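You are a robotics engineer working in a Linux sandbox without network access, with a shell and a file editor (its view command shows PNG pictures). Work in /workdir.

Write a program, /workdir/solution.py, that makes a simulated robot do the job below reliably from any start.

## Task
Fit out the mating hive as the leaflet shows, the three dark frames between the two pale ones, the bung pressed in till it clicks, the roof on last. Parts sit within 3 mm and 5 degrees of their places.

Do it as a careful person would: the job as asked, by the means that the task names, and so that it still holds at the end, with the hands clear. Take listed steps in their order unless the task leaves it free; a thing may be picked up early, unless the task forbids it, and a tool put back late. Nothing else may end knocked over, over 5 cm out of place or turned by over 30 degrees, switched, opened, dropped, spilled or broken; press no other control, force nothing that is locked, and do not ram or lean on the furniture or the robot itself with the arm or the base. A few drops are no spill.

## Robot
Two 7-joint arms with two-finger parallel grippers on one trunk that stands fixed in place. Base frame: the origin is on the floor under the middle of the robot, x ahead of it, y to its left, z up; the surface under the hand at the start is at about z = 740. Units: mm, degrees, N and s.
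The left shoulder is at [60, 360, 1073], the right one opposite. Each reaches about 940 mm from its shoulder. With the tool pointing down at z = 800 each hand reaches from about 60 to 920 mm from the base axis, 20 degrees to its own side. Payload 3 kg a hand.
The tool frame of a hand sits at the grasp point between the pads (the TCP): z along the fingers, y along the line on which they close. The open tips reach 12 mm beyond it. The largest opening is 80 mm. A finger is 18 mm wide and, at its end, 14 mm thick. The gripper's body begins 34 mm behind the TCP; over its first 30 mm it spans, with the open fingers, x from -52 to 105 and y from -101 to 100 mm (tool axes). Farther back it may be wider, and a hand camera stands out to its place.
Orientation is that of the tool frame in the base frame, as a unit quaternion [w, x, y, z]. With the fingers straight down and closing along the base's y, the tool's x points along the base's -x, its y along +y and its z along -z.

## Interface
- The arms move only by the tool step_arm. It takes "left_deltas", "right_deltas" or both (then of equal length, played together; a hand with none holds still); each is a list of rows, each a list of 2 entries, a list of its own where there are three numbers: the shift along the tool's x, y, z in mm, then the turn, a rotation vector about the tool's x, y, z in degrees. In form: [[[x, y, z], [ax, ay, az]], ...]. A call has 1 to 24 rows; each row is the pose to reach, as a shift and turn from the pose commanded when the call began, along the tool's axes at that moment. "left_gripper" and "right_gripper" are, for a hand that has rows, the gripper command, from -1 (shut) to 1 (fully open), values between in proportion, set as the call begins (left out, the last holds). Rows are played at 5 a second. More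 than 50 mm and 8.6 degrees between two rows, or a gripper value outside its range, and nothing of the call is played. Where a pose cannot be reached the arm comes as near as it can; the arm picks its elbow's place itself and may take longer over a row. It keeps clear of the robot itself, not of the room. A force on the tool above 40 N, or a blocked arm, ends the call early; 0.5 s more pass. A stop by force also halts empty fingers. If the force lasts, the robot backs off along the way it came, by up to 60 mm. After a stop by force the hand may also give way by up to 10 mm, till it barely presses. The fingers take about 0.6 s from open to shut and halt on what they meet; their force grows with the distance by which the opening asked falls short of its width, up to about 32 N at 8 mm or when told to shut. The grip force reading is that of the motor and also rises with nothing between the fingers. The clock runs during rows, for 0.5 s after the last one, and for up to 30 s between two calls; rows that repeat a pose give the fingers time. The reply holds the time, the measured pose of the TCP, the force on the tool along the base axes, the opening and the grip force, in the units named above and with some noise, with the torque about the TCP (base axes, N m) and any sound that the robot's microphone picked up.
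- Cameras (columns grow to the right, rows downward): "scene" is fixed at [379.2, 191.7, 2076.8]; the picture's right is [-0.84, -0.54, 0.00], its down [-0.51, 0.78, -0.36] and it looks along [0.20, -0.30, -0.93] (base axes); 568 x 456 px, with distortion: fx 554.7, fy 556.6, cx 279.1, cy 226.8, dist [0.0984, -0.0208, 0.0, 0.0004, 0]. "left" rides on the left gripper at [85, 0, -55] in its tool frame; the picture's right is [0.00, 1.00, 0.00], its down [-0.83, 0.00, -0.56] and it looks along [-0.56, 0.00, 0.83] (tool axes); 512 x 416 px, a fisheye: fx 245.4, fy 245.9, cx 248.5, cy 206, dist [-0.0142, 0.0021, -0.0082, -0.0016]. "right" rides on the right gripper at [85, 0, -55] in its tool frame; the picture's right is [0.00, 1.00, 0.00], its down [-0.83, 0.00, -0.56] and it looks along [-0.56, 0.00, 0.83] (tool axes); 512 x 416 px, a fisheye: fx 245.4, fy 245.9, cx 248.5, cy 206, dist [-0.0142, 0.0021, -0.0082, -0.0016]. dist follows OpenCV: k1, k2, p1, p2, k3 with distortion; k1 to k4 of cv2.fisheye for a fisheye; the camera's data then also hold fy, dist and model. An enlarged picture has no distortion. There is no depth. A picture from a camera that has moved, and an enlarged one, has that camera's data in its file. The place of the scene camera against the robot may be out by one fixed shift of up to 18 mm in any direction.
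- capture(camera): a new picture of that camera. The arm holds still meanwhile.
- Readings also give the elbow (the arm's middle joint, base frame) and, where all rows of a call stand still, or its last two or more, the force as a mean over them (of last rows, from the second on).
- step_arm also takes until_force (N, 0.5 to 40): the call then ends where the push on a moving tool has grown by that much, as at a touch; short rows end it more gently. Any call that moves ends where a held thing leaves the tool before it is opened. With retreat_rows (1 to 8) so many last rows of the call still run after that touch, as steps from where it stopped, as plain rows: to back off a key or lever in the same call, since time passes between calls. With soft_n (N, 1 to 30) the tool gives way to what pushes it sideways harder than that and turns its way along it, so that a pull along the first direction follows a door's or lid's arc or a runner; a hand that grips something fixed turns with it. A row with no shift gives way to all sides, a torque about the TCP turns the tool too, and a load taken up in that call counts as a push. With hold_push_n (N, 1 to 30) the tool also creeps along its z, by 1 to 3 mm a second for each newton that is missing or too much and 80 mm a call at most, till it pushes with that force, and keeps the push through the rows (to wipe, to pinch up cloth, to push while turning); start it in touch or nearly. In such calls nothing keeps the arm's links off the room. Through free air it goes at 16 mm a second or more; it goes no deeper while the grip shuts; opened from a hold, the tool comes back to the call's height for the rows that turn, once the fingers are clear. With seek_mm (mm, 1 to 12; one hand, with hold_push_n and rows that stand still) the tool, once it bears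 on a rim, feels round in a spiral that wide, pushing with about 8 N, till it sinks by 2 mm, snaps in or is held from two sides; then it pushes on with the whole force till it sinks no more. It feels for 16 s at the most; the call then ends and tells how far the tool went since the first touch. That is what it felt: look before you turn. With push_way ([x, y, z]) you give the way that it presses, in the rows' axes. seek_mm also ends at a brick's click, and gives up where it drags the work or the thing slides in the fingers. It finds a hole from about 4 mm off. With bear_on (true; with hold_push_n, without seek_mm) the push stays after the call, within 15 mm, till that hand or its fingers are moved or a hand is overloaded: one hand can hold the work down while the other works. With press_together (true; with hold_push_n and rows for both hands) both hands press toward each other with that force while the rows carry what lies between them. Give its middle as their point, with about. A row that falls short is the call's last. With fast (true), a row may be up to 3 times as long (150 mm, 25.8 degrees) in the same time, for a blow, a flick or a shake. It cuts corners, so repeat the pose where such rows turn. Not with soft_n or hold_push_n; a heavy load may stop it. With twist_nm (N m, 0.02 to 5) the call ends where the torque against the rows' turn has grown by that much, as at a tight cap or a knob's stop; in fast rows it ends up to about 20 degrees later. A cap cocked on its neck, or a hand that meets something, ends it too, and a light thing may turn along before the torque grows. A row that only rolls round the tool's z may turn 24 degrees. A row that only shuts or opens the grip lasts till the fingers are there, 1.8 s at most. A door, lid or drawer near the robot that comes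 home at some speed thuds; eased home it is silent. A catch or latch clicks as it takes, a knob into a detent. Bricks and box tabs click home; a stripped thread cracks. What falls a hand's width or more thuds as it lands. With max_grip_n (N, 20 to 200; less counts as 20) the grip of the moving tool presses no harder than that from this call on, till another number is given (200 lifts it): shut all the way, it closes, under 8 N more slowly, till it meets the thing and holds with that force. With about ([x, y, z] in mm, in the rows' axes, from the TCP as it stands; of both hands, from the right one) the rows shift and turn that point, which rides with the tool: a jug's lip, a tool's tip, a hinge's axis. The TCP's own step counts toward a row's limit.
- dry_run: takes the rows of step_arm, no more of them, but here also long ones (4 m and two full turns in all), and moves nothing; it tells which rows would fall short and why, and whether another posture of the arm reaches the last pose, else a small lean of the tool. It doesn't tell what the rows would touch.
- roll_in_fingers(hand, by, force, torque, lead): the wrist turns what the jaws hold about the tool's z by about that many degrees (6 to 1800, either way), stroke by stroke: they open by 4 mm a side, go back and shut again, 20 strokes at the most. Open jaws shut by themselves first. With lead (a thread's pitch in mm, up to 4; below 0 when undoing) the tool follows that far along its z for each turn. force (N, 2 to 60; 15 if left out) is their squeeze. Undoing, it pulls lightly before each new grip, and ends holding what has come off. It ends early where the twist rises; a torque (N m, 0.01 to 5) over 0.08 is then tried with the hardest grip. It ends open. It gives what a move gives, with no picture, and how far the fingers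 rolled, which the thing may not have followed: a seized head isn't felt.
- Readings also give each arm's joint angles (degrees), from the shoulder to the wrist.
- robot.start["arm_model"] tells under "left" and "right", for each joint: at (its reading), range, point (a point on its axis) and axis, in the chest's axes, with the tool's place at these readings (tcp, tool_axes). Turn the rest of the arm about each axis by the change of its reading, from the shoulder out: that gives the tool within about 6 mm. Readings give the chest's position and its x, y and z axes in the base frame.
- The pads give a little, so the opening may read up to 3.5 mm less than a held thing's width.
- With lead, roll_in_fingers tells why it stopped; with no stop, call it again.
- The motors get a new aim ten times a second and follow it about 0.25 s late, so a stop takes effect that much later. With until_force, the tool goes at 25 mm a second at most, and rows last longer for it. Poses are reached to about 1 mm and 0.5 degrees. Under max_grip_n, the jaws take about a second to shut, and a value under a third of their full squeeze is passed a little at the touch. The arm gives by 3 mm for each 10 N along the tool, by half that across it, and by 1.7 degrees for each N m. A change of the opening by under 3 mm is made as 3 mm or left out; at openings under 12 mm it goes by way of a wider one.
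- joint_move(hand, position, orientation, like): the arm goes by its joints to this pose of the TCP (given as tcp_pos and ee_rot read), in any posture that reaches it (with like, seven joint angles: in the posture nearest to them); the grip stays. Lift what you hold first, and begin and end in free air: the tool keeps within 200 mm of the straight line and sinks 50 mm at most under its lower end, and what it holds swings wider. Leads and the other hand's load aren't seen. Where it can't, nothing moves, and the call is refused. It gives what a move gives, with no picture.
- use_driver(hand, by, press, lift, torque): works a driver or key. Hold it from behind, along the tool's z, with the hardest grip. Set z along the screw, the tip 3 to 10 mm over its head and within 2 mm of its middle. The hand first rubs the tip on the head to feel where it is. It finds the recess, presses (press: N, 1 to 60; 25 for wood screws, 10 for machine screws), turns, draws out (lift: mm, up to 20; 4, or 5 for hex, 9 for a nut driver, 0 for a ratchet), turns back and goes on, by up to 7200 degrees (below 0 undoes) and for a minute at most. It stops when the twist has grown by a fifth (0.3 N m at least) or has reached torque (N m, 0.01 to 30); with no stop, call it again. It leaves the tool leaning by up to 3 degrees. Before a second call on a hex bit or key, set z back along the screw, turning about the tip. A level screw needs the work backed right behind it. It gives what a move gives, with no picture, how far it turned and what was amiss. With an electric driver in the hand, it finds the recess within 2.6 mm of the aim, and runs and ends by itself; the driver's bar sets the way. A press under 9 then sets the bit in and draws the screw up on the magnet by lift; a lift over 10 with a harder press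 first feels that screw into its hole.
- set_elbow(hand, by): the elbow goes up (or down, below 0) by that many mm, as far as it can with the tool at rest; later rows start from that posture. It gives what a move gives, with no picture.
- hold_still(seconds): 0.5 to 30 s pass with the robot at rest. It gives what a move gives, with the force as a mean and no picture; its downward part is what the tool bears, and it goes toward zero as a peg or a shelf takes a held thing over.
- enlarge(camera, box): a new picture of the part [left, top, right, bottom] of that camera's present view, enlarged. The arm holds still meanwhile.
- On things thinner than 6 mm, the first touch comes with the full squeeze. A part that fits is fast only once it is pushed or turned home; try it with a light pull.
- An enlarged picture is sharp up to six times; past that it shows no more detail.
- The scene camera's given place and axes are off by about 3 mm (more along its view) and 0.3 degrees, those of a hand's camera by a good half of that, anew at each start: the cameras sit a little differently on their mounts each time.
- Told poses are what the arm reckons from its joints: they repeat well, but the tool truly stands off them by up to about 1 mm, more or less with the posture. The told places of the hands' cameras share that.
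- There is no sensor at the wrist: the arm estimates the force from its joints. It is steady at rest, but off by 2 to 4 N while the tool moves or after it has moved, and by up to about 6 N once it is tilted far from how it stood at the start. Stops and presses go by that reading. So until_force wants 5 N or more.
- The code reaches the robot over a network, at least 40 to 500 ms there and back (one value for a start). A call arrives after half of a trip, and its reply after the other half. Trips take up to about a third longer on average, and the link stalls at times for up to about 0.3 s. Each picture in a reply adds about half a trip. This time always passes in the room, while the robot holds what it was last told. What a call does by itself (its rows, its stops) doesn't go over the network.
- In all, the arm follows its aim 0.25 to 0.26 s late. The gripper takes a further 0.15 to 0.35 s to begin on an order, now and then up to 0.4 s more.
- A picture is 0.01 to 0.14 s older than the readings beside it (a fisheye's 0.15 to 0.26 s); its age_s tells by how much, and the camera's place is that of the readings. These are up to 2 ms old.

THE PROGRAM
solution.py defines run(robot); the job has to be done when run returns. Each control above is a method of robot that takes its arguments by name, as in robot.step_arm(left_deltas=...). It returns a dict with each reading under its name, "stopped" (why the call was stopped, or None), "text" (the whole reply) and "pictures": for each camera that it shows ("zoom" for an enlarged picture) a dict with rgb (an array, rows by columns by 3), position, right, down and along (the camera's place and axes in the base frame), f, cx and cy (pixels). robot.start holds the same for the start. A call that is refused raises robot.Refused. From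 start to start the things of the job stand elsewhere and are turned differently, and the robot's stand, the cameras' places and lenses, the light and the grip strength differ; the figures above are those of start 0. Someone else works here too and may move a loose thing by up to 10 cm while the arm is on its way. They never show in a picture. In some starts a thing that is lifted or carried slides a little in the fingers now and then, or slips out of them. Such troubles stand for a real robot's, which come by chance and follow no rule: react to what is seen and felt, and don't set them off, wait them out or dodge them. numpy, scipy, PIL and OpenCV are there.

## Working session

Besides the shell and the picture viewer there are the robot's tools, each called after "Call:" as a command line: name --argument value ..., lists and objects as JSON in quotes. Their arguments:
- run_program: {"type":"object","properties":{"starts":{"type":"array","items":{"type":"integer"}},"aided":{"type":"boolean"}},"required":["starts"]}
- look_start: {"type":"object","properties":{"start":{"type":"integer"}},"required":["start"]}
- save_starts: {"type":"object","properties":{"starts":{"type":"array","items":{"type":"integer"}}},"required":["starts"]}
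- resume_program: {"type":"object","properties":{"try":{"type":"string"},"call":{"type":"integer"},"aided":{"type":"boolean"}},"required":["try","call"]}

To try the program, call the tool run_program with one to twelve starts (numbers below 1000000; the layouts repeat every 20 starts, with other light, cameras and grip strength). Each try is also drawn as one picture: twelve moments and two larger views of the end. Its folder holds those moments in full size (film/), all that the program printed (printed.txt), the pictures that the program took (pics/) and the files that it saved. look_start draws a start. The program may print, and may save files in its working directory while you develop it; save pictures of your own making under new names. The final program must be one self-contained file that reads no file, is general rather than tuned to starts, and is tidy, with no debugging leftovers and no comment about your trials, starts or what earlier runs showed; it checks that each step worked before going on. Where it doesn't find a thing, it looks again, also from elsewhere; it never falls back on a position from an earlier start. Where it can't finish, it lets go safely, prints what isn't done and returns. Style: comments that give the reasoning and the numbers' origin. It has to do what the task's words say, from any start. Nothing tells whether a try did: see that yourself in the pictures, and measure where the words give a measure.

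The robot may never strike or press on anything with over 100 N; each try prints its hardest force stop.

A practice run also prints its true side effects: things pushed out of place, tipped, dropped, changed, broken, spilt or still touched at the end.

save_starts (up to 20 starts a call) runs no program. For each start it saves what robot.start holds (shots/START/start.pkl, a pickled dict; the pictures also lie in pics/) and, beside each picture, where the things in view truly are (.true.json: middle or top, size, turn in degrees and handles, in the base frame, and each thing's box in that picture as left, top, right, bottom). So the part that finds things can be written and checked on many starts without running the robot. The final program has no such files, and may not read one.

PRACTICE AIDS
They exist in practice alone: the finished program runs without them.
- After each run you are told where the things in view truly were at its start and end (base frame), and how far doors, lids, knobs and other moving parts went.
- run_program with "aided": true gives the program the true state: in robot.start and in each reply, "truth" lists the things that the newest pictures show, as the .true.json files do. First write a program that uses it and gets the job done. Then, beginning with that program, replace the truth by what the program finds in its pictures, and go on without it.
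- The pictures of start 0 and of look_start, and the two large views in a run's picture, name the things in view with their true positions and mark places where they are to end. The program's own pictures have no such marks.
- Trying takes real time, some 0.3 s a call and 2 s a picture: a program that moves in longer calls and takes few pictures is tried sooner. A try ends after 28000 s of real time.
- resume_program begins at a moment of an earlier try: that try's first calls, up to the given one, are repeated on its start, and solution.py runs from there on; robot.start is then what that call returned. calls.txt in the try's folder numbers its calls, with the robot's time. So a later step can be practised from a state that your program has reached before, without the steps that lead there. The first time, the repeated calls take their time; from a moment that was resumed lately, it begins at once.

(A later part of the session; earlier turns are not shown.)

```bash
cd /workdir; cat src/c_vision.py src/d_hand.py
```

```text
# ---------------------------------------------------------------- seeing

GAMMA = 2.2  # of ordinary sRGB pictures
BENCH_HUE = (0.19, -0.25)  # log(R/G) and log(B/G) of the bench under the light for which the tints are given


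def pick_up(image, uv):
    """Interpolated values of an image at a 2-d array of places; zero outside it."""
    return cv2.remap(image, np.asarray(uv, np.float32), None, cv2.INTER_LINEAR)


def around(pivot, six):
    """The motion(s) `six`, made about the pivot's origin and axes."""
    return pivot @ motion(six) @ inv(pivot)


def lattice(spans, counts):
    axes = [np.linspace(-s, s, n) if n > 1 else [0.0] for s, n in zip(spans, counts)]
    return np.array(list(itertools.product(*axes)))


class View:
    """An enlarged (pinhole) picture, in which shapes are found by tint and fitted by their edges."""

    def __init__(self, picture, camera, cast):
        self.eye, self.axes = camera[:3, 3], camera[:3, :3].T
        self.f, self.centre = picture['f'], np.array([picture['cx'], picture['cy']])
        self.light = cv2.GaussianBlur(picture['rgb'].astype(np.float32) ** GAMMA, (0, 0), 0.7)
        self.image = self.light ** (1 / GAMMA)
        self.size = np.array(self.image.shape[1::-1])
        # Edge direction as a doubled angle, so that clutter of all directions cancels. It
        # grows only slowly with the contrast: faint edges count too, but strong ones win.
        gx, gy = (cv2.Sobel(self.image, -1, a, 1 - a, scale=1 / 8) for a in (1, 0))
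        xx, yy, xy = (gx * gx).sum(2), (gy * gy).sum(2), (gx * gy).sum(2)
        self.grain = np.dstack([xx - yy, 2 * xy]) / (xx + yy + 40)[..., None] ** 0.8
        log = np.log(self.image + 5)
        green = log[..., 1]
        self.colour = np.dstack([log[..., 0] - green - cast[0], log[..., 2] - green - cast[1], green - np.median(green)])

    def balance(self):
        """Takes out the camera's colour cast, which shows on the bare strip of bench next to the robot."""
        uv = self.project(lattice((125, 650, 0), (26, 131, 1)) + (375, -50, TABLE))
        cast = np.median(pick_up(self.colour, uv[None, self.inside(uv, 1)])[0, :, :2], axis=0) - BENCH_HUE
        self.colour[..., :2] -= cast
        return cast

    def project(self, points):
        local = (points - self.eye) @ self.axes.T
        return self.f * local[..., :2] / np.maximum(local[..., 2:], 1.0) + self.centre

    def inside(self, uv, margin):
        return ((uv > margin) & (uv < self.size - 1 - margin)).all(-1)

    def outline(self, shape, pose, blockers, count):
        """Up to `count` visible points of the shape's edges, evenly spread in the picture:
        their places on the shape, their normals in the picture, their spacing and the visible
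        length of the edge that each is on (pixels)."""
        local, steps, edge = shape.contour(apply(inv(pose), self.eye[None])[0])
        points = apply(pose, local)
        uv = self.project(points)
        step = self.project(apply(pose, local + steps)) - uv
        length = np.linalg.norm(step, axis=1) * self.inside(uv, 5)
        spacing = max(2.5, length.sum() / count)
        i = np.flatnonzero(np.diff(np.cumsum(length) // spacing, prepend=0))
        if len(i):
            i = i[~hidden(self.eye, points[i], np.concatenate([pose @ grown(shape.boxes, -0.3), blockers]))]
        lengths = spacing * np.bincount(edge[i])[edge[i]]
        return local[i], step[i, ::-1] * [1, -1] / length[i, None], spacing, lengths

    def search(self, shape, pose, pivot, spans, blockers):
        """The pose on a grid of motions (+-spans about the pivot) that best lies on edges."""
        points, normals, _, lengths = self.outline(shape, pose, blockers, 400)
        if len(points) < 12:
            return pose
        # A thin part's short ends must have about as much say as its long sides.
        direction = np.c_[normals[:, 0] ** 2 - normals[:, 1] ** 2, 2 * normals.prod(1)] / (lengths + 20)[:, None]
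        here = apply(pose, points)
        moved = self.project(apply(around(pivot, np.eye(6)), here)) - self.project(here)
        # How many pixels the edges move across themselves over each span decides its steps.
        pixels = np.asarray(spans) * np.percentile(np.abs((moved * normals).sum(2)), 97, axis=1)
        stride = 1.5
        while np.prod(2 * np.ceil(pixels / stride) + 1) > 4000:
            stride *= 1.15
        counts = 2 * np.ceil(pixels / stride).astype(int) + 1
        poses = around(pivot, lattice(spans, counts)) @ pose
        grain = cv2.GaussianBlur(self.grain * self.beside(shape)[..., None], (0, 0), stride / 2.5)
        best = poses[np.einsum('pnk,nk->p', pick_up(grain, self.project(apply(poses, points))), direction).argmax()]
        if stride > 2.5:
            return self.search(shape, best, pivot, 3 * np.asarray(spans) / counts, blockers)
        return best

    def edges_near(self, shape, uv, normals, reach):
        """For each point, the offset (in normals) of a near, strong edge; nan if there is none."""
        s = np.arange(-reach - 1, reach + 1.1, 0.5)
        line = uv[:, None] + normals[:, None] * s[:, None]
        tangent = normals[:, None, ::-1] * [1, -1]
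        # The lens blurs light, not grey levels; in those a bright thing would look too large.
        profile = sum(pick_up(self.light, line + k * tangent) for k in (-1.5, 0, 1.5)) / 3
        profile /= GAMMA * (profile.mean(1, keepdims=True) + 100) ** (1 - 1 / GAMMA)
        slope = np.linalg.norm(profile[:, 2:] - profile[:, :-2], axis=2)
        a, b, c = slope[:, :-2], slope[:, 1:-1], slope[:, 2:]
        offset = s[2:-2] + 0.25 * (a - c) / np.minimum(a - 2 * b + c, -1e-6)
        merit = (((b >= a) & (b > c) & (b > 4)) * np.sqrt(b) * np.exp(-(s[2:-2] / reach) ** 2)
                 * pick_up(self.beside(shape), line[:, 2:-2]))
        rows, best = np.arange(len(uv)), merit.argmax(1)
        return np.where(merit[rows, best] > 0, offset[rows, best], np.nan)

    def refine(self, shape, pose, expected, pivot, sigmas, blockers):
        """Robust least squares on the edges, drawn to the expected pose by `sigmas` (about the
        pivot). Returns the pose, the share of edges found for the direction that has the
        fewest, and the length of edge found less that missed (pixels)."""
        weights = np.asarray(sigmas, float) ** -2
        for reach in (4, 3, 2, 2, 2):
            points, normals, spacing, lengths = self.outline(shape, pose, blockers, 900)
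            if len(points) < 12:
                return pose, 0.0, 0.0
            here = apply(pose, points)
            uv = self.project(here)
            # The unit of doubt: a pixel of blur, and 0.35 mm for the shape's rounded edges.
            unit = np.minimum(np.hypot(1, 0.35 * self.f / np.linalg.norm(here - self.eye, axis=1)), 2)[:, None]
            offset = self.edges_near(shape, uv, normals * unit, reach)
            seen, error = ~np.isnan(offset), np.nan_to_num(offset)
            moved = self.project(apply(around(pivot, 0.01 * np.eye(6)), here)) - uv
            slopes = 100 * (moved * normals / unit).sum(2).T
            off = six_of(inv(pivot) @ pose @ inv(expected) @ pivot)
            trust = spacing / (2 + 0.04 * lengths)  # however long an edge is, it may be 0.2 units off
            step = np.zeros(6)
            for _ in range(3):
                w = seen * trust / (1 + ((error - slopes @ step) / (0.25 * reach)) ** 2)
                step = np.linalg.solve(slopes.T * w @ slopes + np.diag(weights), slopes.T * w @ error - weights * off)
            pose = around(pivot, step) @ pose
        good = seen & (np.abs(error - slopes @ step) < 1.1)
        across = (normals @ [[1, 0.7, 0, -0.7], [0, 0.7, 1, 0.7]]) ** 4
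        support = ((good @ across + 0.5) / (across.sum(0) + 2)).min()
        return pose, support, spacing * (good.sum() - 0.7 * (~good).sum())

    @functools.lru_cache(maxsize=8)
    def tinted(self, shape, slack=(1, 1, 1)):
        """How much each pixel has of the shape's tint, from 0 to 1."""
        misfit = (((self.colour - shape.tint[:3]) / shape.tint[3:] / slack) ** 2).sum(2)
        return np.exp(-0.5 * misfit).astype(np.float32)

    def beside(self, shape):
        """Where a shape's edges can be: one of a single colour has that hue on one side of each."""
        if not shape.plain:
            return np.ones(self.image.shape[:2], np.float32)
        return cv2.dilate(np.clip(2 * self.tinted(shape, (2.5, 2.5, np.inf)) - 0.3, 0, 1), np.ones((5, 5)))

    def tint_score(self, shape, poses):
        """The tint on the shape's face less that beside it, for each of a stack of poses."""
        face, border = (pick_up(self.tinted(shape), self.project(apply(poses, p))).mean(1)
                        for p in (shape.face, shape.border))
        return face - 0.6 * border

    def candidates(self, shape, rest, count):
        """Where the shape's tint suggests that it stands; `rest` is its pose but for place and yaw."""
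        face, border = apply(rest, shape.face), apply(rest, shape.border)
        cell = 3.0
        xs, ys = np.arange(150, 1150, cell), np.arange(-900, 700, cell)  # the bench
        level = np.full((len(ys), len(xs)), face[:, 2].mean())
        flat = pick_up(self.tinted(shape), self.project(np.dstack([*np.meshgrid(xs, ys), level])))
        best, best_yaw = np.full(flat.shape, -1.0, np.float32), np.zeros(flat.shape)
        n = int(np.linalg.norm(border[:, :2], axis=1).max() / cell) + 2
        for yaw in np.arange(0, 360 / max(len(shape.turns), 2), max(3, 240 / shape.radius)):
            kernel = np.zeros((2 * n + 1, 2 * n + 1), np.float32)
            for points, weight in ((face, 1.0), (border, -0.6)):
                i = np.rint(apply(at(yaw=yaw), points)[:, :2] / cell).astype(int) + n
                np.add.at(kernel, (i[:, 1], i[:, 0]), weight / len(points))
            score = cv2.filter2D(flat, -1, kernel, borderType=cv2.BORDER_CONSTANT)
            best_yaw[score > best] = yaw
            best = np.maximum(best, score)
        peaks = np.argwhere((best == cv2.dilate(best, np.ones((9, 9)))) & (best > max(0.08, 0.4 * best.max())))
        peaks = sorted(map(tuple, peaks), key=lambda p: -best[p])[:count]
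        return [at(xs[column], ys[row], 0, best_yaw[row, column]) @ rest for row, column in peaks]

    def find(self, shape, rest, blockers, count=4):
        """Sightings of the shape anywhere on the bench, as (merit, pose)."""
        sightings = []
        span = 2 + shape.radius / 25  # how far off the tint alone may put it
        for pose in self.candidates(shape, rest, count):
            for turn in (0,) if 180 in shape.turns else (0, 180):
                guess = pose @ at(yaw=turn)
                pivot = at(*apply(guess, shape.corners).mean(0))
                spans = (span, span, 0, 0, 0, 0 if isinstance(shape, Knob) else 3)
                fitted, support, evidence = self.refine(shape, self.search(shape, guess, pivot, spans, blockers),
                                                        guess, pivot, (8, 8, 1, 0.3, 0.3, 8), blockers)
                tint = self.tint_score(shape, fitted[None])[0]
                if support > 0.35 and tint > 0.12 and evidence > 0:
                    sightings.append((tint * support * np.sqrt(evidence), fitted))
        return sightings


# ---------------------------------------------------------------- a hand

GUARD = 8.0  # N: over the 2 to 4 N by which the force reads wrong while the tool moves


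class Dropped(Trouble):
    """The held part has left the fingers."""


class Hand:
    """pose: the tool as measured. aim: the tool as last commanded, which rows refer to."""

    def __init__(self, robot, side):
        start = robot.start
        self.robot, self.side, self.sign = robot, side, 1 if side == 'left' else -1
        self.held, self.grasp, self.clicks = None, None, 0
        self.read(start)
        self.aim = self.pose
        self.shoulder = np.array(start['chest position']) + start['arm_model'][side]['point'][1]
        self.lens = start['pictures'][side]
        camera = at(*self.lens['position'])
        camera[:3, :3] = np.transpose([self.lens[k] for k in ('right', 'down', 'along')])
        self.mount, self.cast = inv(self.pose) @ camera, np.zeros(2, np.float32)

    def read(self, reply):
        w, x, y, z = reply[self.side + '_ee_rot']
        self.pose = at(*reply[self.side + '_tcp_pos'])
        self.pose[:3, :3] = Rotation.from_quat([x, y, z, w]).as_matrix()
        self.width = reply[self.side + '_grip_width']
        self.clicks += 'snap' in reply['text'] or 'click' in reply['text']
        self.force = np.array(reply[self.side + '_ft_force'])

    def bearing(self, pose):
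        x, y = pose[:2, 3] - self.shoulder[:2]
        return np.degrees(np.arctan2(y, x)) - 45 * self.sign

    def twist(self, pose):
        """About how far the last joint stands from the middle of its range (+-164 degrees)."""
        return (np.degrees(np.arctan2(-pose[0, 1], pose[1, 1])) - self.bearing(pose) + 180) % 360 - 180

    def span(self, pose):
        """Shoulder to wrist. By the arm's model the wrist lies 207 mm behind the tool and 88 mm
        to the shoulder's side, and the span can be 212 to 719 mm."""
        way = pose[:3, 3] - 207 * pose[:3, 2] - self.shoulder
        axial = way @ pose[:3, 2]
        return np.hypot(axial, np.linalg.norm(way - axial * pose[:3, 2]) - 88)

    def slack(self, pose):
        """Millimetres of reach to spare, with a margin to the stretched and the folded arm."""
        span = self.span(pose)
        return min(705 - span, span - 260, 3 * (159 - abs(self.twist(pose))))

    def nearer(self, pose, by):
        """The pose drawn level toward the shoulder, though no nearer to it than 450 mm."""
        way = self.shoulder[:2] - pose[:2, 3]
        distance = np.linalg.norm(way)
        return at(*(way / distance * np.clip(min(by, distance - 450), 0, None))) @ pose

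    def reachable(self, pose):
        return self.nearer(pose, self.span(pose) - 708)

    def between(self, a, b, step):
        """Rows from a to b that turn the way that keeps the last joint in its range."""
        ha, hb = (self.twist(p) + self.bearing(p) for p in (a, b))
        tilt_a, tilt_b = (inv(at(*p[:3, 3], h)) @ p for p, h in ((a, ha), (b, hb)))
        tilt, shift = six_of(inv(tilt_a) @ tilt_b), b[:3, 3] - a[:3, 3]
        turn = abs(hb - ha) + np.linalg.norm(tilt)
        n = int(max(np.linalg.norm(shift) / step, turn / min(8, step / 3))) + 1
        return [at(*(a[:3, 3] + t * shift), ha + t * (hb - ha)) @ tilt_a @ motion(t * tilt)
                for t in np.arange(1, n + 1) / n]

    def play(self, poses, opening=None, **options):
        """Runs the rows; True if something stopped them."""
        if opening is not None:
            options[self.side + '_gripper'] = opening / 40 - 1
        for i in range(0, len(poses), 20):
            rows = [six_of(inv(self.aim) @ p).reshape(2, 3).tolist() for p in poses[i:i + 20]]
            reply = self.robot.step_arm(**{self.side + '_deltas': rows}, **options)
            self.read(reply)
            self.aim = self.pose if reply['stopped'] else poses[i:i + 20][-1]
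            if self.held and self.width < 0.5 * self.grasp.hold.width:
                part = self.let_go()
                raise Dropped(f'the {part.shape.name} slipped out of the fingers', part, self)
            if reply['stopped']:
                return True
        return False

    def move(self, *goals, step=35.0, opening=None, **options):
        """Goes through the goals and rests there; anything in the way is a Trouble."""
        poses = [self.reachable(p) for a, b in zip([self.aim, *goals], goals) for p in self.between(a, b, step)]
        if self.play(poses + poses[-1:], opening, **options):
            raise Trouble(f'the {self.side} hand met something')

    def open(self, opening):
        self.play([self.aim], opening)

    def let_go(self):
        part, self.held = self.held, None
        part.attach(None)
        return part

    def ease(self, point, goal, heights):
        """Brings a frame that rides with the tool down over the goal, by way of the given heights.
        Friction leaves the tool some tenths of a millimetre off its aim, so each step makes up for
        the mean of what the earlier ones lacked. The wrist sticks within 0.3 degrees and jumps if it is urged,
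        so small angles are left as they are."""
        for count, height in enumerate(heights, 1):
            error = six_of(inv(self.pose @ point) @ at(z=height) @ goal)
            error *= np.r_[1 / count, 1 / count, 1, (np.abs(error[3:]) > (0.5, 0.5, 0.2)) / count]
            self.move(self.aim @ around(point, error), step=4, until_force=GUARD)

    def lower(self, by, step, force=GUARD):
        """Straight down; True if it met something."""
        return self.play(self.between(self.aim, at(z=-by) @ self.aim, step), until_force=force)

    def look(self, points=None, window=(-1.05, -1.0, 1.05, 0.8)):
        """A picture of as much of the points as lies in the window (tangents of the angles off
        the camera's axis); the default is all that the lens takes in beside the hand's body."""
        low, high = np.reshape(window, (2, 2))
        if points is not None:
            local = apply(inv(self.pose @ self.mount), points)
            xy = local[:, :2] / np.maximum(local[:, 2:], 1.0)
            low, high = np.clip([xy.min(0) - 0.07, xy.max(0) + 0.07], low, high)
        # The enlargement is the square round the box, so a flat box names its middle row.
        half = max(0.25, (high - low).max() / 2)
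        ends = (low + high) / 2 + [[-half, 0], [half, 0]]
        r = np.linalg.norm(ends, axis=1, keepdims=True)
        (left, a), (right, b) = [self.lens['cx'], self.lens['cy']] + self.lens['f'] * ends * np.arctan(r) / r
        area = [int(left), int((a + b) / 2) - 2, int(right), int((a + b) / 2) + 2]
        picture = self.robot.enlarge(camera=self.side, box=area)['pictures']['zoom']
        return View(picture, self.pose @ self.mount, self.cast)

    def calibrate(self):
        """Two pictures of the bench, far and near, which also serve to learn the camera. It sits a
        few millimetres off its told place; the open fingers show how."""
        view = self.look(window=(-0.72, -0.4, 0.72, 0.8))
        clear = self.pose @ FINGERS.boxes
        found = view.search(FINGERS, self.pose, self.pose, (5, 5, 5, 0, 0, 0), clear)
        found, support, _ = view.refine(FINGERS, found, self.pose, self.pose, (5, 5, 5, 0.01, 0.01, 0.01), clear)
        if support > 0.5:
            self.mount = at(*(inv(found) @ self.pose)[:3, 3]) @ self.mount
        near = self.look(window=(-0.85, -1.0, 0.85, 0.45))
        cast = near.balance()
        self.cast = self.cast + cast
        view.colour[..., :2] -= cast
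        return view, near
```

```bash
cd /workdir; cat src/e_job.py
```

```text
# ---------------------------------------------------------------- the job

class Part:
    """A thing and where it is believed to be; it rides with its anchor (a hand or a part)."""

    def __init__(self, shape, pose):
        self.shape, self.anchor, self.local = shape, None, pose
        self.rest = at(z=TABLE + (10 if shape in (EXCLUDER, PALE, DARK) else 0))

    @property
    def pose(self):
        return self.anchor.pose @ self.local if self.anchor else self.local

    @pose.setter
    def pose(self, pose):
        self.local = inv(self.anchor.pose) @ pose if self.anchor else pose

    def attach(self, anchor):
        pose, self.anchor = self.pose, anchor
        self.pose = pose

    def settle(self):
        """Gives a part on the bench the height and the tilt that it must have there."""
        if not self.anchor:
            top = self.pose @ at(z=self.shape.height)
            flat = self.pose @ inv(self.rest)
            self.pose = at(yaw=np.degrees(np.arctan2(flat[1, 0], flat[0, 0]))) @ self.rest
            self.pose = at(*(top - self.pose @ at(z=self.shape.height))[:2, 3]) @ self.pose

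    def corners(self):
        return apply(self.pose, self.shape.corners)

    def rides_on(self, other):
        return isinstance(self.anchor, Part) and (self.anchor is other or self.anchor.rides_on(other))

    def base(self):
        return self.anchor.base() if isinstance(self.anchor, Part) else self


class Place:
    """Where a part is to go: a pose in its anchor's frame, or on the bench if there is none."""

    def __init__(self, anchor, local, press=1.5):
        self.anchor, self.local, self.press = anchor, local, press

    @property
    def pose(self):
        return self.anchor.pose @ self.local if self.anchor else self.local

    def moved(self, by):
        return Place(self.anchor, self.local @ by, self.press)


class Grip:
    """One way to take a hold. Leaning about the line of closing adds reach and leaves the part
    upright. Rolling about the rib adds a little more; the part swings square as it is lifted."""

    def __init__(self, hand, hold, turn, lean, slide, depth, roll):
        self.hand, self.hold = hand, hold
        angle = np.radians(lean)
        rise = 12 * np.cos(angle) + 9 * abs(np.sin(angle)) - depth  # depth is that of the tip's lower corner
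        centre = hold.pose @ at(x=slide, z=rise, yaw=turn)
        self.tool = centre @ pitch(180 - lean)  # in the part's frame, once it is held
        self.approach = centre @ motion([0, 0, 0, roll, 0, 0]) @ pitch(180 - lean) if roll else self.tool
        self.cost = (hold.cost + 0.3 * abs(lean) + 0.01 * lean ** 2 + 0.5 * abs(slide)
                     + 0.3 * (hold.depth - depth) ** 2 + (20 + 2 * abs(roll) if roll else 0))


DOWN = pitch(180)
BENCH = box((150, 1150), 900, (TABLE - 50, TABLE))
# What to look for, how many, and how high over the bench it rests (the holder's floor is 10 up).
KIT = [(HIVE, 1, 0), (BOARD, 1, 0), (ROOF, 1, 0), (FEEDER, 1, 0), (EXCLUDER, 1, 10), (BUNG, 1, 0),
       (DARK, 3, 10), (PALE, 2, 10)]
# Places (left, right) from which the hand cameras see the bench between them.
VANTAGES = [((525, 110), (525, -400)), ((400, -30), (400, -540)), ((600, 330), (600, -190))]
PARKS = {'left': (300, 450), 'right': (300, -620)}  # a wall stands to the left of y = 665
PRESS = 30.0  # N: the most that a push fit takes
# Offsets (x, y, yaw) for successive tries at a narrow place, each less than its play.
NUDGES = [(0, 0, 0), (0, 0, 0), (0.6, 0, 0), (-0.6, 0, 0), (0, 0.9, 0), (0, -0.9, 0), (0, 0, 0.5), (0, 0, -0.5)]


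class Job:
    def __init__(self, robot):
        self.robot = robot
        self.hands = [Hand(robot, 'left'), Hand(robot, 'right')]
        self.parts, self.known_grips = [], {}

    def every(self, *shapes):
        return [p for p in self.parts if p.shape in shapes]

    def bulk(self, *but):
        return np.concatenate([[BENCH]] + [p.pose @ p.shape.boxes for p in self.parts if p not in but])

    def riders(self, part):
        return [p for p in self.parts if p.rides_on(part)]

    def blockers(self, hand, *but):
        """What can hide things from a hand's camera: its own fingers, the other hand, the parts."""
        other = self.other(hand)
        return np.concatenate([hand.pose @ grown(hand_boxes(hand.width)[4:], 0.5), other.pose @ hand_boxes(other.width)]
                              + [p.pose @ p.shape.screens for p in self.parts if p not in but])

    def sight(self, hand, part):
        """The part's shape with what rides on it, and whatever else may hide it."""
        riders = self.riders(part)
        shape = part.shape.loaded([inv(part.pose) @ p.pose @ grown(p.shape.screens, 0.3) for p in riders])
        return shape, self.blockers(hand, part, *riders)

    # ------------------------------------------------------------ finding things

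    def survey(self):
        """Looks over the bench, from other places too, until the whole kit is known."""
        for vantage in VANTAGES:
            order = sorted(zip(self.hands, vantage), key=lambda hv: hv[0].sign * (hv[0].pose[1, 3] - hv[1][1]))
            for hand, (x, y) in order:  # the hand that goes outward goes first
                self.travel(hand, at(x, y, TABLE + 500) @ DOWN, opening=80)
            far, views = zip(*(hand.calibrate() for hand in self.hands))
            self.find_leaflet(far)
            for shape, count, rest in KIT:
                if len(self.every(shape)) < count:
                    self.adopt(shape, count, [s for view, hand in zip(views, self.hands) for s in
                                              view.find(shape, at(z=TABLE + rest), self.blockers(hand), count + 3)])
            missing = [shape.name for shape, count, _ in KIT if len(self.every(shape)) < count]
            if not missing:
                racked = [p.pose for p in self.every(EXCLUDER, PALE, DARK)]
                self.parts.append(Part(RACK, at(*np.mean(racked, axis=0)[:2, 3], TABLE, six_of(racked[0])[5])))
                return
        raise Trouble('not found: ' + ', '.join(missing))

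    def adopt(self, shape, count, sightings):
        """Takes the best sightings that don't stand inside something already known."""
        for _, pose in sorted(sightings, key=lambda s: -s[0]):
            others = self.bulk(*self.every(LEAFLET, RACK))
            if len(self.every(shape)) < count and gap(pose @ shape.boxes, others) > -5:
                self.parts.append(Part(shape, pose))

    def find_leaflet(self, views):
        """The leaflet stands at the back and faces the robot; its tint places it well enough."""
        if not self.every(LEAFLET):
            pose = at(900, -100, TABLE, -90)
            for spans, counts in (((500, 200, 40), (51, 21, 9)), ((20, 20, 8), (11, 11, 9))):
                poses = pose @ np.array([at(x, y, 0, yaw) for x, y, yaw in lattice(spans, counts)])
                score = sum(view.tint_score(LEAFLET, poses) for view in views)
                pose = poses[score.argmax()]
            if score.max() > 0.15:
                self.parts.append(Part(LEAFLET, pose))

    def fit(self, view, hand, part, searches, sigmas, least=0.45):
        """Corrects a part's pose from a picture; False if it isn't about where it was."""
        shape, blockers = self.sight(hand, part)
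        pivot = part.anchor.pose if isinstance(part.anchor, Hand) else part.pose @ at(z=shape.height)
        pose = part.pose
        for spans in searches:
            pose = view.search(shape, pose, pivot, spans, blockers)
        pose, support, _ = view.refine(shape, pose, part.pose, pivot, sigmas, blockers)
        if support >= least:
            part.pose = pose
        return support >= least

    def locate(self, hand, part, view=None):
        """Measures a standing part afresh; True if it has been moved since it was last seen."""
        view = view or hand.look(part.corners())
        turn = 0 if part.shape is BUNG else 2
        part.settle()
        if self.fit(view, hand, part, [(5, 5, 0, 0, 0, turn)], (4, 4, 1, 0.25, 0.25, 3)):
            return False
        rest = part.rest
        for rise in (0, 100, 100):
            if rise:
                self.travel(hand, hand.nearer(at(z=rise) @ hand.aim, 50))
            shape, blockers = self.sight(hand, part)
            sightings = hand.look().find(shape, rest, blockers, 6)
            others = self.bulk(part, *self.every(LEAFLET, RACK), *self.riders(part))
            sightings = [(merit, pose) for merit, pose in sightings if gap(pose @ part.shape.boxes, others) > -5
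                         and np.linalg.norm(pose[:3, 3] - part.pose[:3, 3]) < 160]
            if sightings:
                was = part.pose
                part.pose = max(sightings, key=lambda s: s[0])[1]
                print('MOVED', part.shape.name, six_of(inv(was) @ part.pose).round())
                return True
        raise Trouble(f'lost sight of the {part.shape.name}')

    def measure_held(self, view, hand, part):
        """A held part can shift and turn between the pads, but hardly out of their plane; to the
        other hand's camera, with its own errors, it may seem a few millimetres out of it."""
        across = 0 if part is hand.held else 4
        for spans in ((3 + across, across, 3, 0, 2, 0), (12, across, 12, 0, 12, 0)):
            if self.fit(view, hand, part, [spans, (0, 1.2, 0, 1.5, 0, 0)], (4, 0.5 + across, 4, 1, 4, 0.7)):
                return
        raise Trouble(f"can't see how the {part.shape.name} is held")

    # ------------------------------------------------------------ getting about

    def top(self, *but):
        """A height that clears everything but the leaflet."""
        return max([TABLE + RIM] + [p.corners()[:, 2].max() for p in self.parts
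                                    if p not in but and p.shape is not LEAFLET]) + 22

    def travel(self, hand, goal, opening=None):
        """Up, across and down; across bends toward the shoulder as far as the leaflet needs."""
        boxes = hand_boxes(max(hand.width, opening or 0))
        if hand.held:
            boxes = np.concatenate([boxes, hand.held.local @ hand.held.shape.boxes])
        level, obstacles = self.top(hand.held), self.bulk(hand.held)

        def raised(pose):
            return at(z=max(0.0, level - apply(pose @ boxes, CORNERS)[..., 2].min())) @ pose

        def merit(stops):
            poses = [p for a, b in zip(stops, stops[1:]) for p in hand.between(a, b, 35)]
            return min(min(gap(p @ boxes, obstacles) - 15, 0) for p in poses)

        up, over = hand.reachable(raised(hand.aim)), hand.reachable(raised(goal))
        ways = [[up, over]] + [[up, hand.nearer(up, by), hand.nearer(over, by), over] for by in (70, 160)]
        way = max(ways, key=lambda stops: round(merit(stops)))
        if up[2, 3] > hand.aim[2, 3] + 1:
            hand.move(raised(hand.aim), step=25)
        hand.move(*way[1:], goal, opening=opening)
        if apart(hand.pose, hand.aim)[0] > 12:
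            raise Trouble(f'the {hand.side} hand fell short')

    def park(self, hand):
        """Back and to its own side, where the other arm never comes."""
        goal = at(*PARKS[hand.side], TABLE + 460) @ DOWN
        if apart(hand.aim, goal)[0] > 20:
            self.travel(hand, goal)

    def watch(self, hand, part):
        """Takes a hand to where its camera sees the part from the side, at about 45 degrees,
        and where it is still clear of the other hand at work on that part."""
        x, y = part.pose[:2, 3]
        away = np.degrees(np.arctan2(PARKS[hand.side][1] - y, PARKS[hand.side][0] - x))
        goal = at(x, y, TABLE + 400, away) @ at(x=340, yaw=180) @ pitch(180 - 15)
        if apart(hand.aim, goal)[0] > 20:
            self.travel(hand, goal, opening=80)

    def other(self, hand):
        return self.hands[hand is self.hands[0]]

    # ------------------------------------------------------------ choosing a grip

    def grips(self, hold):
        """All grips on a hold, for both hands."""
        if hold not in self.known_grips:
            self.known_grips[hold] = [Grip(hand, hold, *choice) for hand in self.hands for choice in itertools.product(
                (0, 180), range(-45, 46, 5), {0, hold.slide, -hold.slide},
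                np.arange(hold.depth, min(hold.depth - 1, 7), -3), hold.rolls)]
        return self.known_grips[hold]

    def cost_at(self, hand, opening, tool, part, pose):
        """What speaks against having the tool so on the part where it stands at that pose."""
        tool = pose @ tool
        slack = hand.slack(tool)
        if slack < 0:
            return np.inf
        lifted = hand.slack(at(z=TABLE + RIM + 22 - min(pose[2, 3], TABLE + RIM)) @ tool)
        # What stands free on the bench may be drawn in a little on its way up.
        if lifted < (-20 if pose[2, 3] < TABLE + 5 else 0):
            return np.inf
        boxes = tool @ hand_boxes(opening)
        body = grown(boxes[:6], 2.5)
        room = min(gap(np.concatenate([body, boxes[6:]]), self.bulk(part)), gap(body, pose @ part.shape.boxes))
        if room < 0.3:
            return np.inf
        return (0.4 * max(0.0, 40 - min(slack, lifted)) + max(0.0, -lifted) + 2 * max(0.0, 1.5 - room)
                + 0.02 * abs(hand.twist(tool) - 45 * hand.sign))

    def take_cost(self, grip, part, pose):
        return self.cost_at(grip.hand, grip.hold.opening, grip.approach, part, pose)

    def put_cost(self, grip, part, place):
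        """Of the ways round in which the part fits the place, the best, as (cost, place)."""
        turned = [place.moved(at(yaw=t)) for t in part.shape.turns]
        return min(((self.cost_at(grip.hand, grip.hold.release, grip.tool, part, p.pose)
                     + 0.02 * apart(part.pose, p.pose)[1], p) for p in turned), key=lambda c: c[0])

    def plan(self, part, place, holds=None, start=None):
        """The best (cost, grip) that serves both where the part is and at the place."""
        best = (np.inf, None)
        for grip in sorted((g for hold in holds or part.shape.holds for g in self.grips(hold)), key=lambda g: g.cost):
            if grip.cost >= best[0]:
                break
            cost = grip.cost + self.take_cost(grip, part, part.pose if start is None else start)
            if cost < best[0]:
                best = min(best, (cost + self.put_cost(grip, part, place)[0], grip), key=lambda c: c[0])
        return best

    def stopover(self, part, place):
        """A free spot on the bench where the part can be set down and taken with another grip."""
        for x, y, yaw in itertools.product((500, 440, 380), (0, -100, 100, -200, 200, -300, 300), (0, 90)):
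            spot = Place(None, at(x, y, TABLE, yaw))
            if gap(spot.pose @ part.shape.boxes, self.bulk(part)[1:]) > 70 and self.plan(part, place, start=spot.pose)[0] < 30:
                if self.plan(part, spot)[1]:
                    return spot
        raise Trouble(f"can't reach to carry the {part.shape.name}")

    # ------------------------------------------------------------ taking and setting down

    def take(self, part, grip):
        """Looks from afar and from close by, then pinches. False if the part had been moved."""
        hand, hold = grip.hand, grip.hold
        self.park(self.other(hand))
        self.travel(hand, at(z=100) @ part.pose @ grip.approach, opening=hold.opening)
        if self.locate(hand, part):
            return False
        hand.move(at(z=hold.depth + 22) @ part.pose @ grip.approach, step=20)
        if self.locate(hand, part):
            return False
        hand.ease(inv(grip.approach) @ hold.pose, part.pose @ hold.pose, (hold.depth + 8, hold.depth + 3))
        if hand.lower(hold.depth + 3, 2.5):
            raise Trouble(f'the fingers met something at the {part.shape.name}')
        hand.open(0)
        if not hold.width - 4 < hand.width < hold.width + 2:
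            hand.open(hold.opening)
            raise Trouble(f'missed the {part.shape.name}')
        hand.held, hand.grasp, part.origin = part, grip, Place(part.anchor, part.local)
        part.anchor, part.local = hand, inv(grip.tool)
        hand.move(at(z=22) @ hand.aim, step=5)
        return True

    def align(self, hand, place):
        """One picture gives the held part and its place, so the camera's own errors cancel.
        True if the place has been moved."""
        part, anchor = hand.held, place.anchor
        if part.shape is ROOF:  # it fills the picture of the hand that holds it
            hand = self.other(hand)
            self.watch(hand, place)
        view = hand.look(np.concatenate([part.corners(), (anchor.base() if anchor else part).corners()]))
        self.measure_held(view, hand, part)
        if not anchor:
            return False
        if self.locate(hand, anchor.base(), view):
            return True
        if anchor.anchor:
            self.fit(view, hand, anchor, [], (1, 1, 1, 0.3, 0.3, 0.5))
        return False

    def enter(self, hand, place, mouth):
        """Feels the held part down through the mouth to its seat; False if it comes to bear too high."""
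        part = hand.held

        def height():
            return part.pose[2, 3] - place.pose[2, 3]

        hand.ease(part.local, place.pose, (mouth + 4, mouth + 2.5, mouth + 1.5))
        if part.shape is BUNG:
            hand.lower(mouth + 14, 1, PRESS)
        elif mouth > 15 and not hand.lower(10, 1):
            hand.lower(height() - 4, 4)
        if part.shape is not BUNG and height() < 16:
            hand.lower(height() + place.press, 1)
        return height() < 2.3

    def set_down(self, hand, place, low=False):
        part = hand.held
        mouth = part.shape.mouth if place.anchor else 0.0

        def tool(height):
            return at(z=height) @ place.pose @ inv(part.local)

        if part.shape is ROOF and place.anchor:
            self.watch(self.other(hand), place)
            self.locate(self.other(hand), place.anchor)
        for _ in range(4):
            cost, place = self.put_cost(hand.grasp, part, place)
            if low:
                hand.move(tool(mouth + 5), step=6, until_force=GUARD)
            else:
                self.travel(hand, tool(self.top(part) - place.pose[2, 3]))
            if not self.align(hand, place):
                break
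        hand.move(tool(mouth + 5), step=4, until_force=GUARD)
        for x, y, yaw in NUDGES:
            if self.align(hand, place):
                raise Trouble('the hive has been moved')
            if self.enter(hand, place.moved(at(x, y, 0, yaw)), mouth):
                break
            hand.move(at(z=mouth + 7 + place.pose[2, 3] - part.pose[2, 3]) @ hand.aim, step=6)
        else:
            raise Trouble(f"the {part.shape.name} won't go in")
        hand.let_go()
        part.attach(place.anchor)
        hand.open(hand.grasp.hold.release)
        hand.move(at(z=20) @ hand.aim, step=7)
        hand.move(at(z=50) @ hand.aim)

    def sits(self, hand, part, place):
        """Measures the part against the hive. Riding on a ledge or rim lifts it by 3.5 mm or more."""
        hive = place.anchor.base()
        if part.shape is ROOF:
            self.park(hand)
            hand = self.other(hand)
        view = hand.look(np.concatenate([part.corners(), hive.corners()]))
        if part.shape is not ROOF:
            self.locate(hand, hive, view)
        part.pose = seat = min((place.pose @ at(yaw=t) for t in part.shape.turns), key=lambda p: apart(p, part.pose)[1])
        seen = self.fit(view, hand, part, [(2, 2, 8, 0, 0, 0)], (2, 2, 5, 1.5, 1, 2))
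        top = at(z=part.shape.height)
        off = six_of(inv(seat @ top) @ part.pose @ top)
        if seen and np.hypot(*off[:2]) < 2.2 and abs(off[2]) < 0.35 * min(part.shape.mouth, 12) and np.abs(off[3:]).max() < 3:
            part.pose = seat
            return True
        return False

    def carry(self, part, place, holds=None, low=False):
        for _ in range(5):
            grip = self.plan(part, place, holds)[1]
            if grip is None:
                self.carry(part, self.stopover(part, place))
            elif self.take(part, grip):
                self.set_down(grip.hand, place, low)
                return grip.hand
        raise Trouble(f"can't get hold of the {part.shape.name}")

    def install(self, part, place, hop=None):
        for _ in range(4):
            try:
                hand = self.carry(part, hop, [FINGERTIP_HOLD], low=True) if hop else self.carry(part, place)
                if not self.sits(hand, part, place):
                    print('NOT SEATED', part.shape.name)
                return
            except Dropped as dropped:
                hand = dropped.args[2]
                off = part.pose[:3, 3] - part.origin.pose[:3, 3]
                print('DROPPED', part.shape.name, off.round())
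                hand.move(at(z=60) @ hand.aim)
                hand.look()
                if np.hypot(*off[:2]) > 10:
                    raise
                part.anchor, part.local = part.origin.anchor, part.origin.local

    def work(self):
        self.survey()
        hive, = self.every(HIVE)
        self.install(self.every(EXCLUDER)[0], Place(hive, at(SLOT, 0, FLOOR)))
        self.install(self.every(FEEDER)[0], Place(hive, at(90.9, 0, FLOOR)))
        notches = [Place(hive, at(x, 0, 32)) for x in NOTCHES]
        for part, end in zip(self.every(PALE), (0, 4)):
            via = min((1, 2, 3), key=lambda k: self.plan(part, notches[k])[0] + abs(k - end))
            self.install(part, notches[via])
            self.install(part, notches[end], Place(hive, notches[end].local @ at(z=FINGERTIP_GAP), 0))
        darks = self.every(DARK)
        costs = [[self.plan(part, notch)[0] for notch in notches[1:4]] for part in darks]
        for k, i in enumerate(min(itertools.permutations(range(3)), key=lambda o: sum(min(costs[i][k], 999) for k, i in enumerate(o)))):
            self.install(darks[i], notches[k + 1])
        board, = self.every(BOARD)
        self.install(board, Place(hive, at(z=LEDGE)))
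        self.install(self.every(BUNG)[0], Place(board, at(z=1)))
        self.install(self.every(ROOF)[0], Place(hive, at(z=ROOF_SEAT), 3))
        for hand in self.hands:
            self.park(hand)


def run(robot):
    Job(robot).work()
```

```bash
cd /workdir; ls; ls dev runs; cat dev/build.sh dev/debug.py; cat dev/pf.py dev/pf4.py dev/rf.py dev/ov.py dev/sl.sh dev/util.py
```

```text
dev
main.py
pics
runs
shots
solution.py
src
start0
dev:
base.py
build.sh
c1.py
c2.py
col.py
debug.py
f1.py
f2.py
fb.py
fc.py
fd.py
g1.py
g2.py
geo.py
h1.py
l1.py
lb.py
mont.py
ov.py
p1.py
p2.py
p3.py
p4.py
pb.py
pf.py
pf2.py
pf3.py
pf4.py
rf.py
rf2.py
rf3.py
rp.py
sl.sh
t1.py
t2.py
t3.py
tab.py
util.py
vis.py
z1.py

runs:
002_start1
003_start16
004_start13
005_start12
006_start1
007_start13
008_start20
008_start21
008_start22
008_start23
008_start24
008_start25
008_start26
008_start27
008_start28
008_start29
009_start30
009_start31
009_start32
009_start33
009_start34
009_start35
009_start36
009_start37
009_start38
009_start39
010_start20
010_start21
010_start22
011_start1
012_start1
013_start1
014_start1
015_start1
016_start1
017_start1
018_start2
018_start3
019_start3
019_start4
019_start5
019_start6
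019_start7
019_start8
022_start100
022_start109
022_start110
022_start111
022_start112
022_start113
022_start114
022_start115
022_start116
022_start117
022_start118
022_start119
023_start109
024_start100
024_start110
024_start111
024_start112
024_start113
024_start114
024_start115
024_start116
024_start117
024_start118
024_start119
#!/bin/bash
cd /workdir; cat src/[a-y]_*.py > main.py
if [ "$1" = debug ]; then cat main.py dev/debug.py > solution.py; fi
if [ "$1" = final ]; then cp main.py solution.py; fi


# ======================= practice-only logging =======================
import time as _time, traceback as _tb, pickle as _pk
np.set_printoptions(precision=2, suppress=True, linewidth=220)
_L = open('log.txt', 'w'); _S = {'n': 0, 'calls': 0, 'view': None, 'truth': None, 'job': None}
def _log(*a):
    print('[%3d]' % _S['calls'], *a, file=_L, flush=True)
_print = print
def print(*a, **k):
    if 'file' in k: return _print(*a, **k)
    _print('[%d]' % _S['calls'], *a); _log('PRINT', *a)
def _flush():
    v = _S['view']
    if v is not None and getattr(v, 'marks', None) is not None:
        im = v.raw.copy()
        for uv, o in v.marks:
            for u, e in zip(uv, o):
                cv2.circle(im, (int(round(u[0])), int(round(u[1]))), 0, (0, 255, 0) if abs(e) < .6 else (255, 255, 0) if abs(e) < 1.2 else (255, 0, 255), -1)
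        cv2.imwrite('v%03d.jpg' % v.n, im[..., ::-1], [cv2.IMWRITE_JPEG_QUALITY, 92])
_vi = View.__init__
def _vinit(self, picture, shift, cast):
    _flush(); _vi(self, picture, shift, cast); self.cast = cast; self.raw = np.ascontiguousarray(picture['rgb']); self.marks = []; self.n = _S['calls']; _S['view'] = self; self.shift = shift
View.__init__ = _vinit
_rf = View.refine
def _refine(self, shape, pose, expected, pivot, sigmas, blockers):
    r = _rf(self, shape, pose, expected, pivot, sigmas, blockers); self.last = (shape, pose, expected, pivot, sigmas, blockers, r)
    return r
View.refine = _refine
_FITS = []
_fit = Job.fit
def _jfit(self, view, hand, part, spans, sigmas, *a, **k):
    ok = _fit(self, view, hand, part, spans, sigmas, *a, **k)
    shape, pose, expected, pivot, sg, bl, r = view.last
    pts, n, *_ = view.outline(shape, r[0], bl, 900)
    if len(pts):
        uv = view.project(apply(r[0], pts)); view.marks.append((uv, view.edges_near(shape, uv, n, 2)))
    _FITS.append(dict(n=view.n, shift=view.shift, cast=view.cast, name=shape.name, boxes=shape.boxes, expected=expected, pivot=pivot, spans=spans, sigmas=sg, blockers=bl, result=r, held=isinstance(part.anchor, Hand)))
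    rel = 'rel ' + str(six_of(part.local)) if isinstance(part.anchor, Part) else ('at ' + str(six_of(part.pose)) if part.anchor is None else 'hand')
    _log('  fit', shape.name[:6], 'OK ' if ok else 'BAD', 'sup %.2f ev %d' % r[1:3], 'd', six_of(inv(pivot) @ r[0] @ inv(expected) @ pivot), rel)
    return ok
Job.fit = _jfit
_cal = Hand.calibrate
def _calib(self):
    v = _cal(self); _log('calib', self.side, self.mount[:3, 3], 'sup %.2f' % v[0].last[6][1], self.cast); return v
Hand.calibrate = _calib
_play = Hand.play
def _hplay(self, poses, opening=None, **o):
    try:
        return _play(self, poses, opening, **o)
    finally:
        e = six_of(inv(self.pose) @ poses[-1])
        _log('    ', self.side[0], 'n%d' % len(poses), 'p', np.round(self.pose[:3, 3], 1), 'err', e, 'F', np.round(self.force), 'w', self.width, _S.get('note', ''))
Hand.play = _hplay
def _wrap(name):
    f = getattr(Job, name)
    def g(self, *a, **k):
        d = []
        for x in a:
            if isinstance(x, Part): d.append(x.shape.name)
            if isinstance(x, Hand): d.append(x.side)
            if isinstance(x, Grip): d.append('%s lean %.0f cost %.0f %s' % (x.hand.side, -np.degrees(np.arcsin(x.tool[2, 0])), x.cost, x.tool[:3, 3].round(1)))
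            if isinstance(x, Place): d.append(str(x.local[:3, 3].round(1)))
        _log(name.upper(), *d)
        try:
            r = f(self, *a, **k)
        except Trouble as t:
            _log('TROUBLE in', name, t.args[0]); raise
        if name in ('sits', 'enter'): _log(name.upper(), '->', r)
        if name == 'survey':
            for p in self.parts: _log('   ', p.shape.name, six_of(p.pose)[[0, 1, 2, 5]])
        return r
    setattr(Job, name, g)
for _n in ('survey', 'take', 'set_down', 'sits', 'stopover', 'enter', 'recover', 'install', 'rescue'):
    if hasattr(Job, _n): _wrap(_n)
class _Robot:
    def __init__(self, r): self._r = r; self.start = r.start; self.Refused = r.Refused
    def __getattr__(self, name):
        f = getattr(self._r, name)
        def g(**k):
            r = f(**k); _S['calls'] += 1
            t = r.get('text', ''); note = ''
            if r.get('stopped'): note += ' STOP: ' + str(r['stopped'])[11:17] + ('' if 'as much as was asked' in r['stopped'] else str(r['stopped'])[30:230])
            for key in ('out of reach', 'short'):
                if key in t: note += ' <%s>' % key
            for l in t.split('\n'):
                if l.startswith('heard'): note += ' <%s>' % l
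            _S['note'] = note
            if 'truth' in r and name == 'enlarge': _S['truth'] = r['truth']
            if 'heard' in note: _log('HEARD', note)
            return r
        return g
_run = run
def run(robot):
    t0 = _time.process_time()
    try:
        _run(_Robot(robot))
    except Exception:
        _log(_tb.format_exc()); _print('EXC', _S['calls'], _tb.format_exc().strip().split('\n')[-1][:150])
    finally:
        _flush(); _pk.dump(_FITS, open('fits.pkl', 'wb')); _log('cpu', _time.process_time() - t0)
from rp import *
from scipy.optimize import least_squares
def solve(make,p0,data,label,w=0.3,nshow=6):
    p=np.array(p0,float)
    for reach in (4,3,3,2,2):
        T=[]
        for k,(v,bl) in enumerate(data):
            sh,pose=make(p,k);P,_,edge=sh.sampled;pts,n,*_=v.outline(sh,pose,bl,500);uv=v.project(apply(pose,pts));o=v.edges_near(sh,uv,n*1.3,reach)*1.3;ok=~np.isnan(o)
            idx=np.array([np.abs(P-q).sum(1).argmin() for q in pts[ok]]);e=edge[idx];fr=np.array([(i-np.flatnonzero(edge==j)[0]+.5)/(edge==j).sum() for i,j in zip(idx,e)])
            T.append((e,fr,uv[ok]+n[ok]*o[ok,None],n[ok]))
        def res(q):
            out=[]
            for k,((v,bl),(e,fr,t,n)) in enumerate(zip(data,T)):
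                E,pose=make(q,k,True);E=np.array(E,float)[e];out.append(((v.project(apply(pose,E[:,0]+fr[:,None]*(E[:,1]-E[:,0])))-t)*n).sum(1))
            return np.concatenate(out+[w*(q-p0)])
        r=least_squares(res,p,loss='cauchy',f_scale=0.7,x_scale=1,max_nfev=12);p=r.x
    print(label,p[:nshow],'med',np.median(np.abs(r.fun)));return p
def S(edges,boxes,pose,raw): return (edges if raw else Shape('x',edges,boxes,plain=False)),pose
from pf import *
for name in ('pale frame','dark frame'):
    data=[];P=[]
    for run in ('019_start3','019_start4','019_start7','019_start8'):
        for F in fits(run):
            if F['name']==name and F['held'] and F['result'][0][2,3]>880 and F['result'][1]>.6:
                data.append((view(run,F),F['blockers']));P.append(F['result'][0])
    data=data[:7];P=P[:7]
    def make(p,k,raw=False):
        bx=[box(p[0],p[1],(p[2],109.8)),box(p[3],p[4],(p[5],100))]
        e=box_edges(bx[0])+[(a,b) for a,b in box_edges(bx[1]) if a[1]==b[1]]
        return S(e,bx,P[k]@at(z=100)@motion(p[6+6*k:12+6*k])@at(z=-100),raw)
    p=solve(make,np.r_[7.8,65.8,100.2,7.6,52,0,np.zeros(6*len(P))],data,name,w=.5);print(p[6:].reshape(-1,6))
from rp import *
run=sys.argv[1];ns=list(map(int,sys.argv[2:]))
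for F in fits(run):
    if ns and F['n'] not in ns: continue
    v=view(run,F);sh=SHP(F);p=F['expected']
    for sp in F['spans']: p=v.search(sh,p,F['pivot'],sp,F['blockers'])
    r=v.refine(sh,p,F['expected'],F['pivot'],F['sigmas'],F['blockers'])
    d=lambda q:six_of(inv(F['pivot'])@q@inv(F['expected'])@F['pivot'])
    print(F['n'],F['name'][:6],'old %.2f'%F['result'][1],d(F['result'][0]),'new %.2f'%r[1],d(r[0]))
# ov.py run n [k] : overlay of the last fit of each thing in view n ; optional crop cx cy r
from rp import *
run=sys.argv[1];tiles=[]
for a in sys.argv[2:]:
    a=list(map(int,a.split(',')));n=a[0]
    Fs=list({F['name']:F for F in fits(run) if F['n']==n}.values());v=view(run,Fs[0]);it=[(SHP(F),F['result'][0],F['blockers']) for F in Fs]
    c,r=((a[1],a[2]),a[3]) if len(a)>1 else ((256,256),256)
    k=max(1,round(350/r));im=crop(v,it,c,r,k,load(zoomfile(run,n))['rgb']) if len(a)>1 else cv2.resize(cv2.imread(f'/workdir/runs/{run}/v{n:03d}.jpg')[...,::-1],(700,700),interpolation=cv2.INTER_CUBIC)
    tiles.append(cv2.resize(im,(700,700),interpolation=cv2.INTER_AREA))
while len(tiles)>2 and len(tiles)%2: tiles.append(tiles[0]*0)
save('/workdir/pics/m.png',np.vstack([np.hstack(tiles[i:i+2]) for i in range(0,len(tiles),2)]))
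#!/bin/bash
# short log: no motion lines except stops
grep -v '^  File\|^    ' /workdir/runs/$1/log.txt | grep -v ' n[0-9]* p .*w [0-9.]* $' | cut -c1-${2:-170}
import json,numpy as np,cv2
from PIL import Image
from scipy.spatial.transform import Rotation as Rot
def Rz(d): return Rot.from_euler('z',d,degrees=True).as_matrix()
def load(f):
    p=json.load(open(f.replace('.png','.json')))
    p={k:(np.array(v) if isinstance(v,list) else v) for k,v in p.items()}
    p['rgb']=np.array(Image.open(f).convert('RGB'));return p
def proj(p,P):
    d=np.asarray(P,float)-p['position'];x=d@p['right'];y=d@p['down'];z=d@p['along']
    return np.stack([p['f']*x/z+p['cx'],p.get('fy',p['f'])*y/z+p['cy']],-1)
def ray(p,uv):
    u,v=uv;d=p['along']+p['right']*(u-p['cx'])/p['f']+p['down']*(v-p['cy'])/p['f'];return d/np.linalg.norm(d)
def tri(obs):
    A=np.zeros((3,3));b=np.zeros(3)
    for p,uv in obs:
        d=ray(p,uv);M=np.eye(3)-np.outer(d,d);A+=M;b+=M@p['position']
    return np.linalg.solve(A,b)
def rect(p,c,yaw,z,hx,hy,s=4,grid=10,R=None):
    xs=np.arange(-hx*s,hx*s+1)/s;ys=np.arange(hy*s,-hy*s-1,-1)/s
    X,Y=np.meshgrid(xs,ys);P=np.stack([X,Y,0*X],-1)@(Rz(yaw) if R is None else R).T+[c[0],c[1],z]
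    uv=proj(p,P).astype(np.float32);im=cv2.remap(p['rgb'],uv[...,0],uv[...,1],cv2.INTER_CUBIC)
    o=im.copy()
    for x in range(-(hx//grid)*grid,hx+1,grid):
        cv2.line(o,(int((x+hx)*s),0),(int((x+hx)*s),o.shape[0]),(255,255,0),1)
        if x%20==0:cv2.putText(im,str(x),(int((x+hx)*s)+2,12),0,.4,(255,255,0),1)
    for y in range(-(hy//grid)*grid,hy+1,grid):
        cv2.line(o,(0,int((hy-y)*s)),(o.shape[1],int((hy-y)*s)),(255,255,0),1)
        if y%20==0:cv2.putText(im,str(y),(2,int((hy-y)*s)-2),0,.4,(255,255,0),1)
    return cv2.addWeighted(im,.8,o,.2,0)
def save(f,im): Image.fromarray(im).save(f)
def truth(s):
    T={}
    for c in ['scene','right','left']:
        for t in json.load(open(f'/workdir/shots/{s}/pics/000_{c}.true.json'))['things']:
            T[(t['name'],tuple(t['centre']))]=t
    return list(T.values())
```

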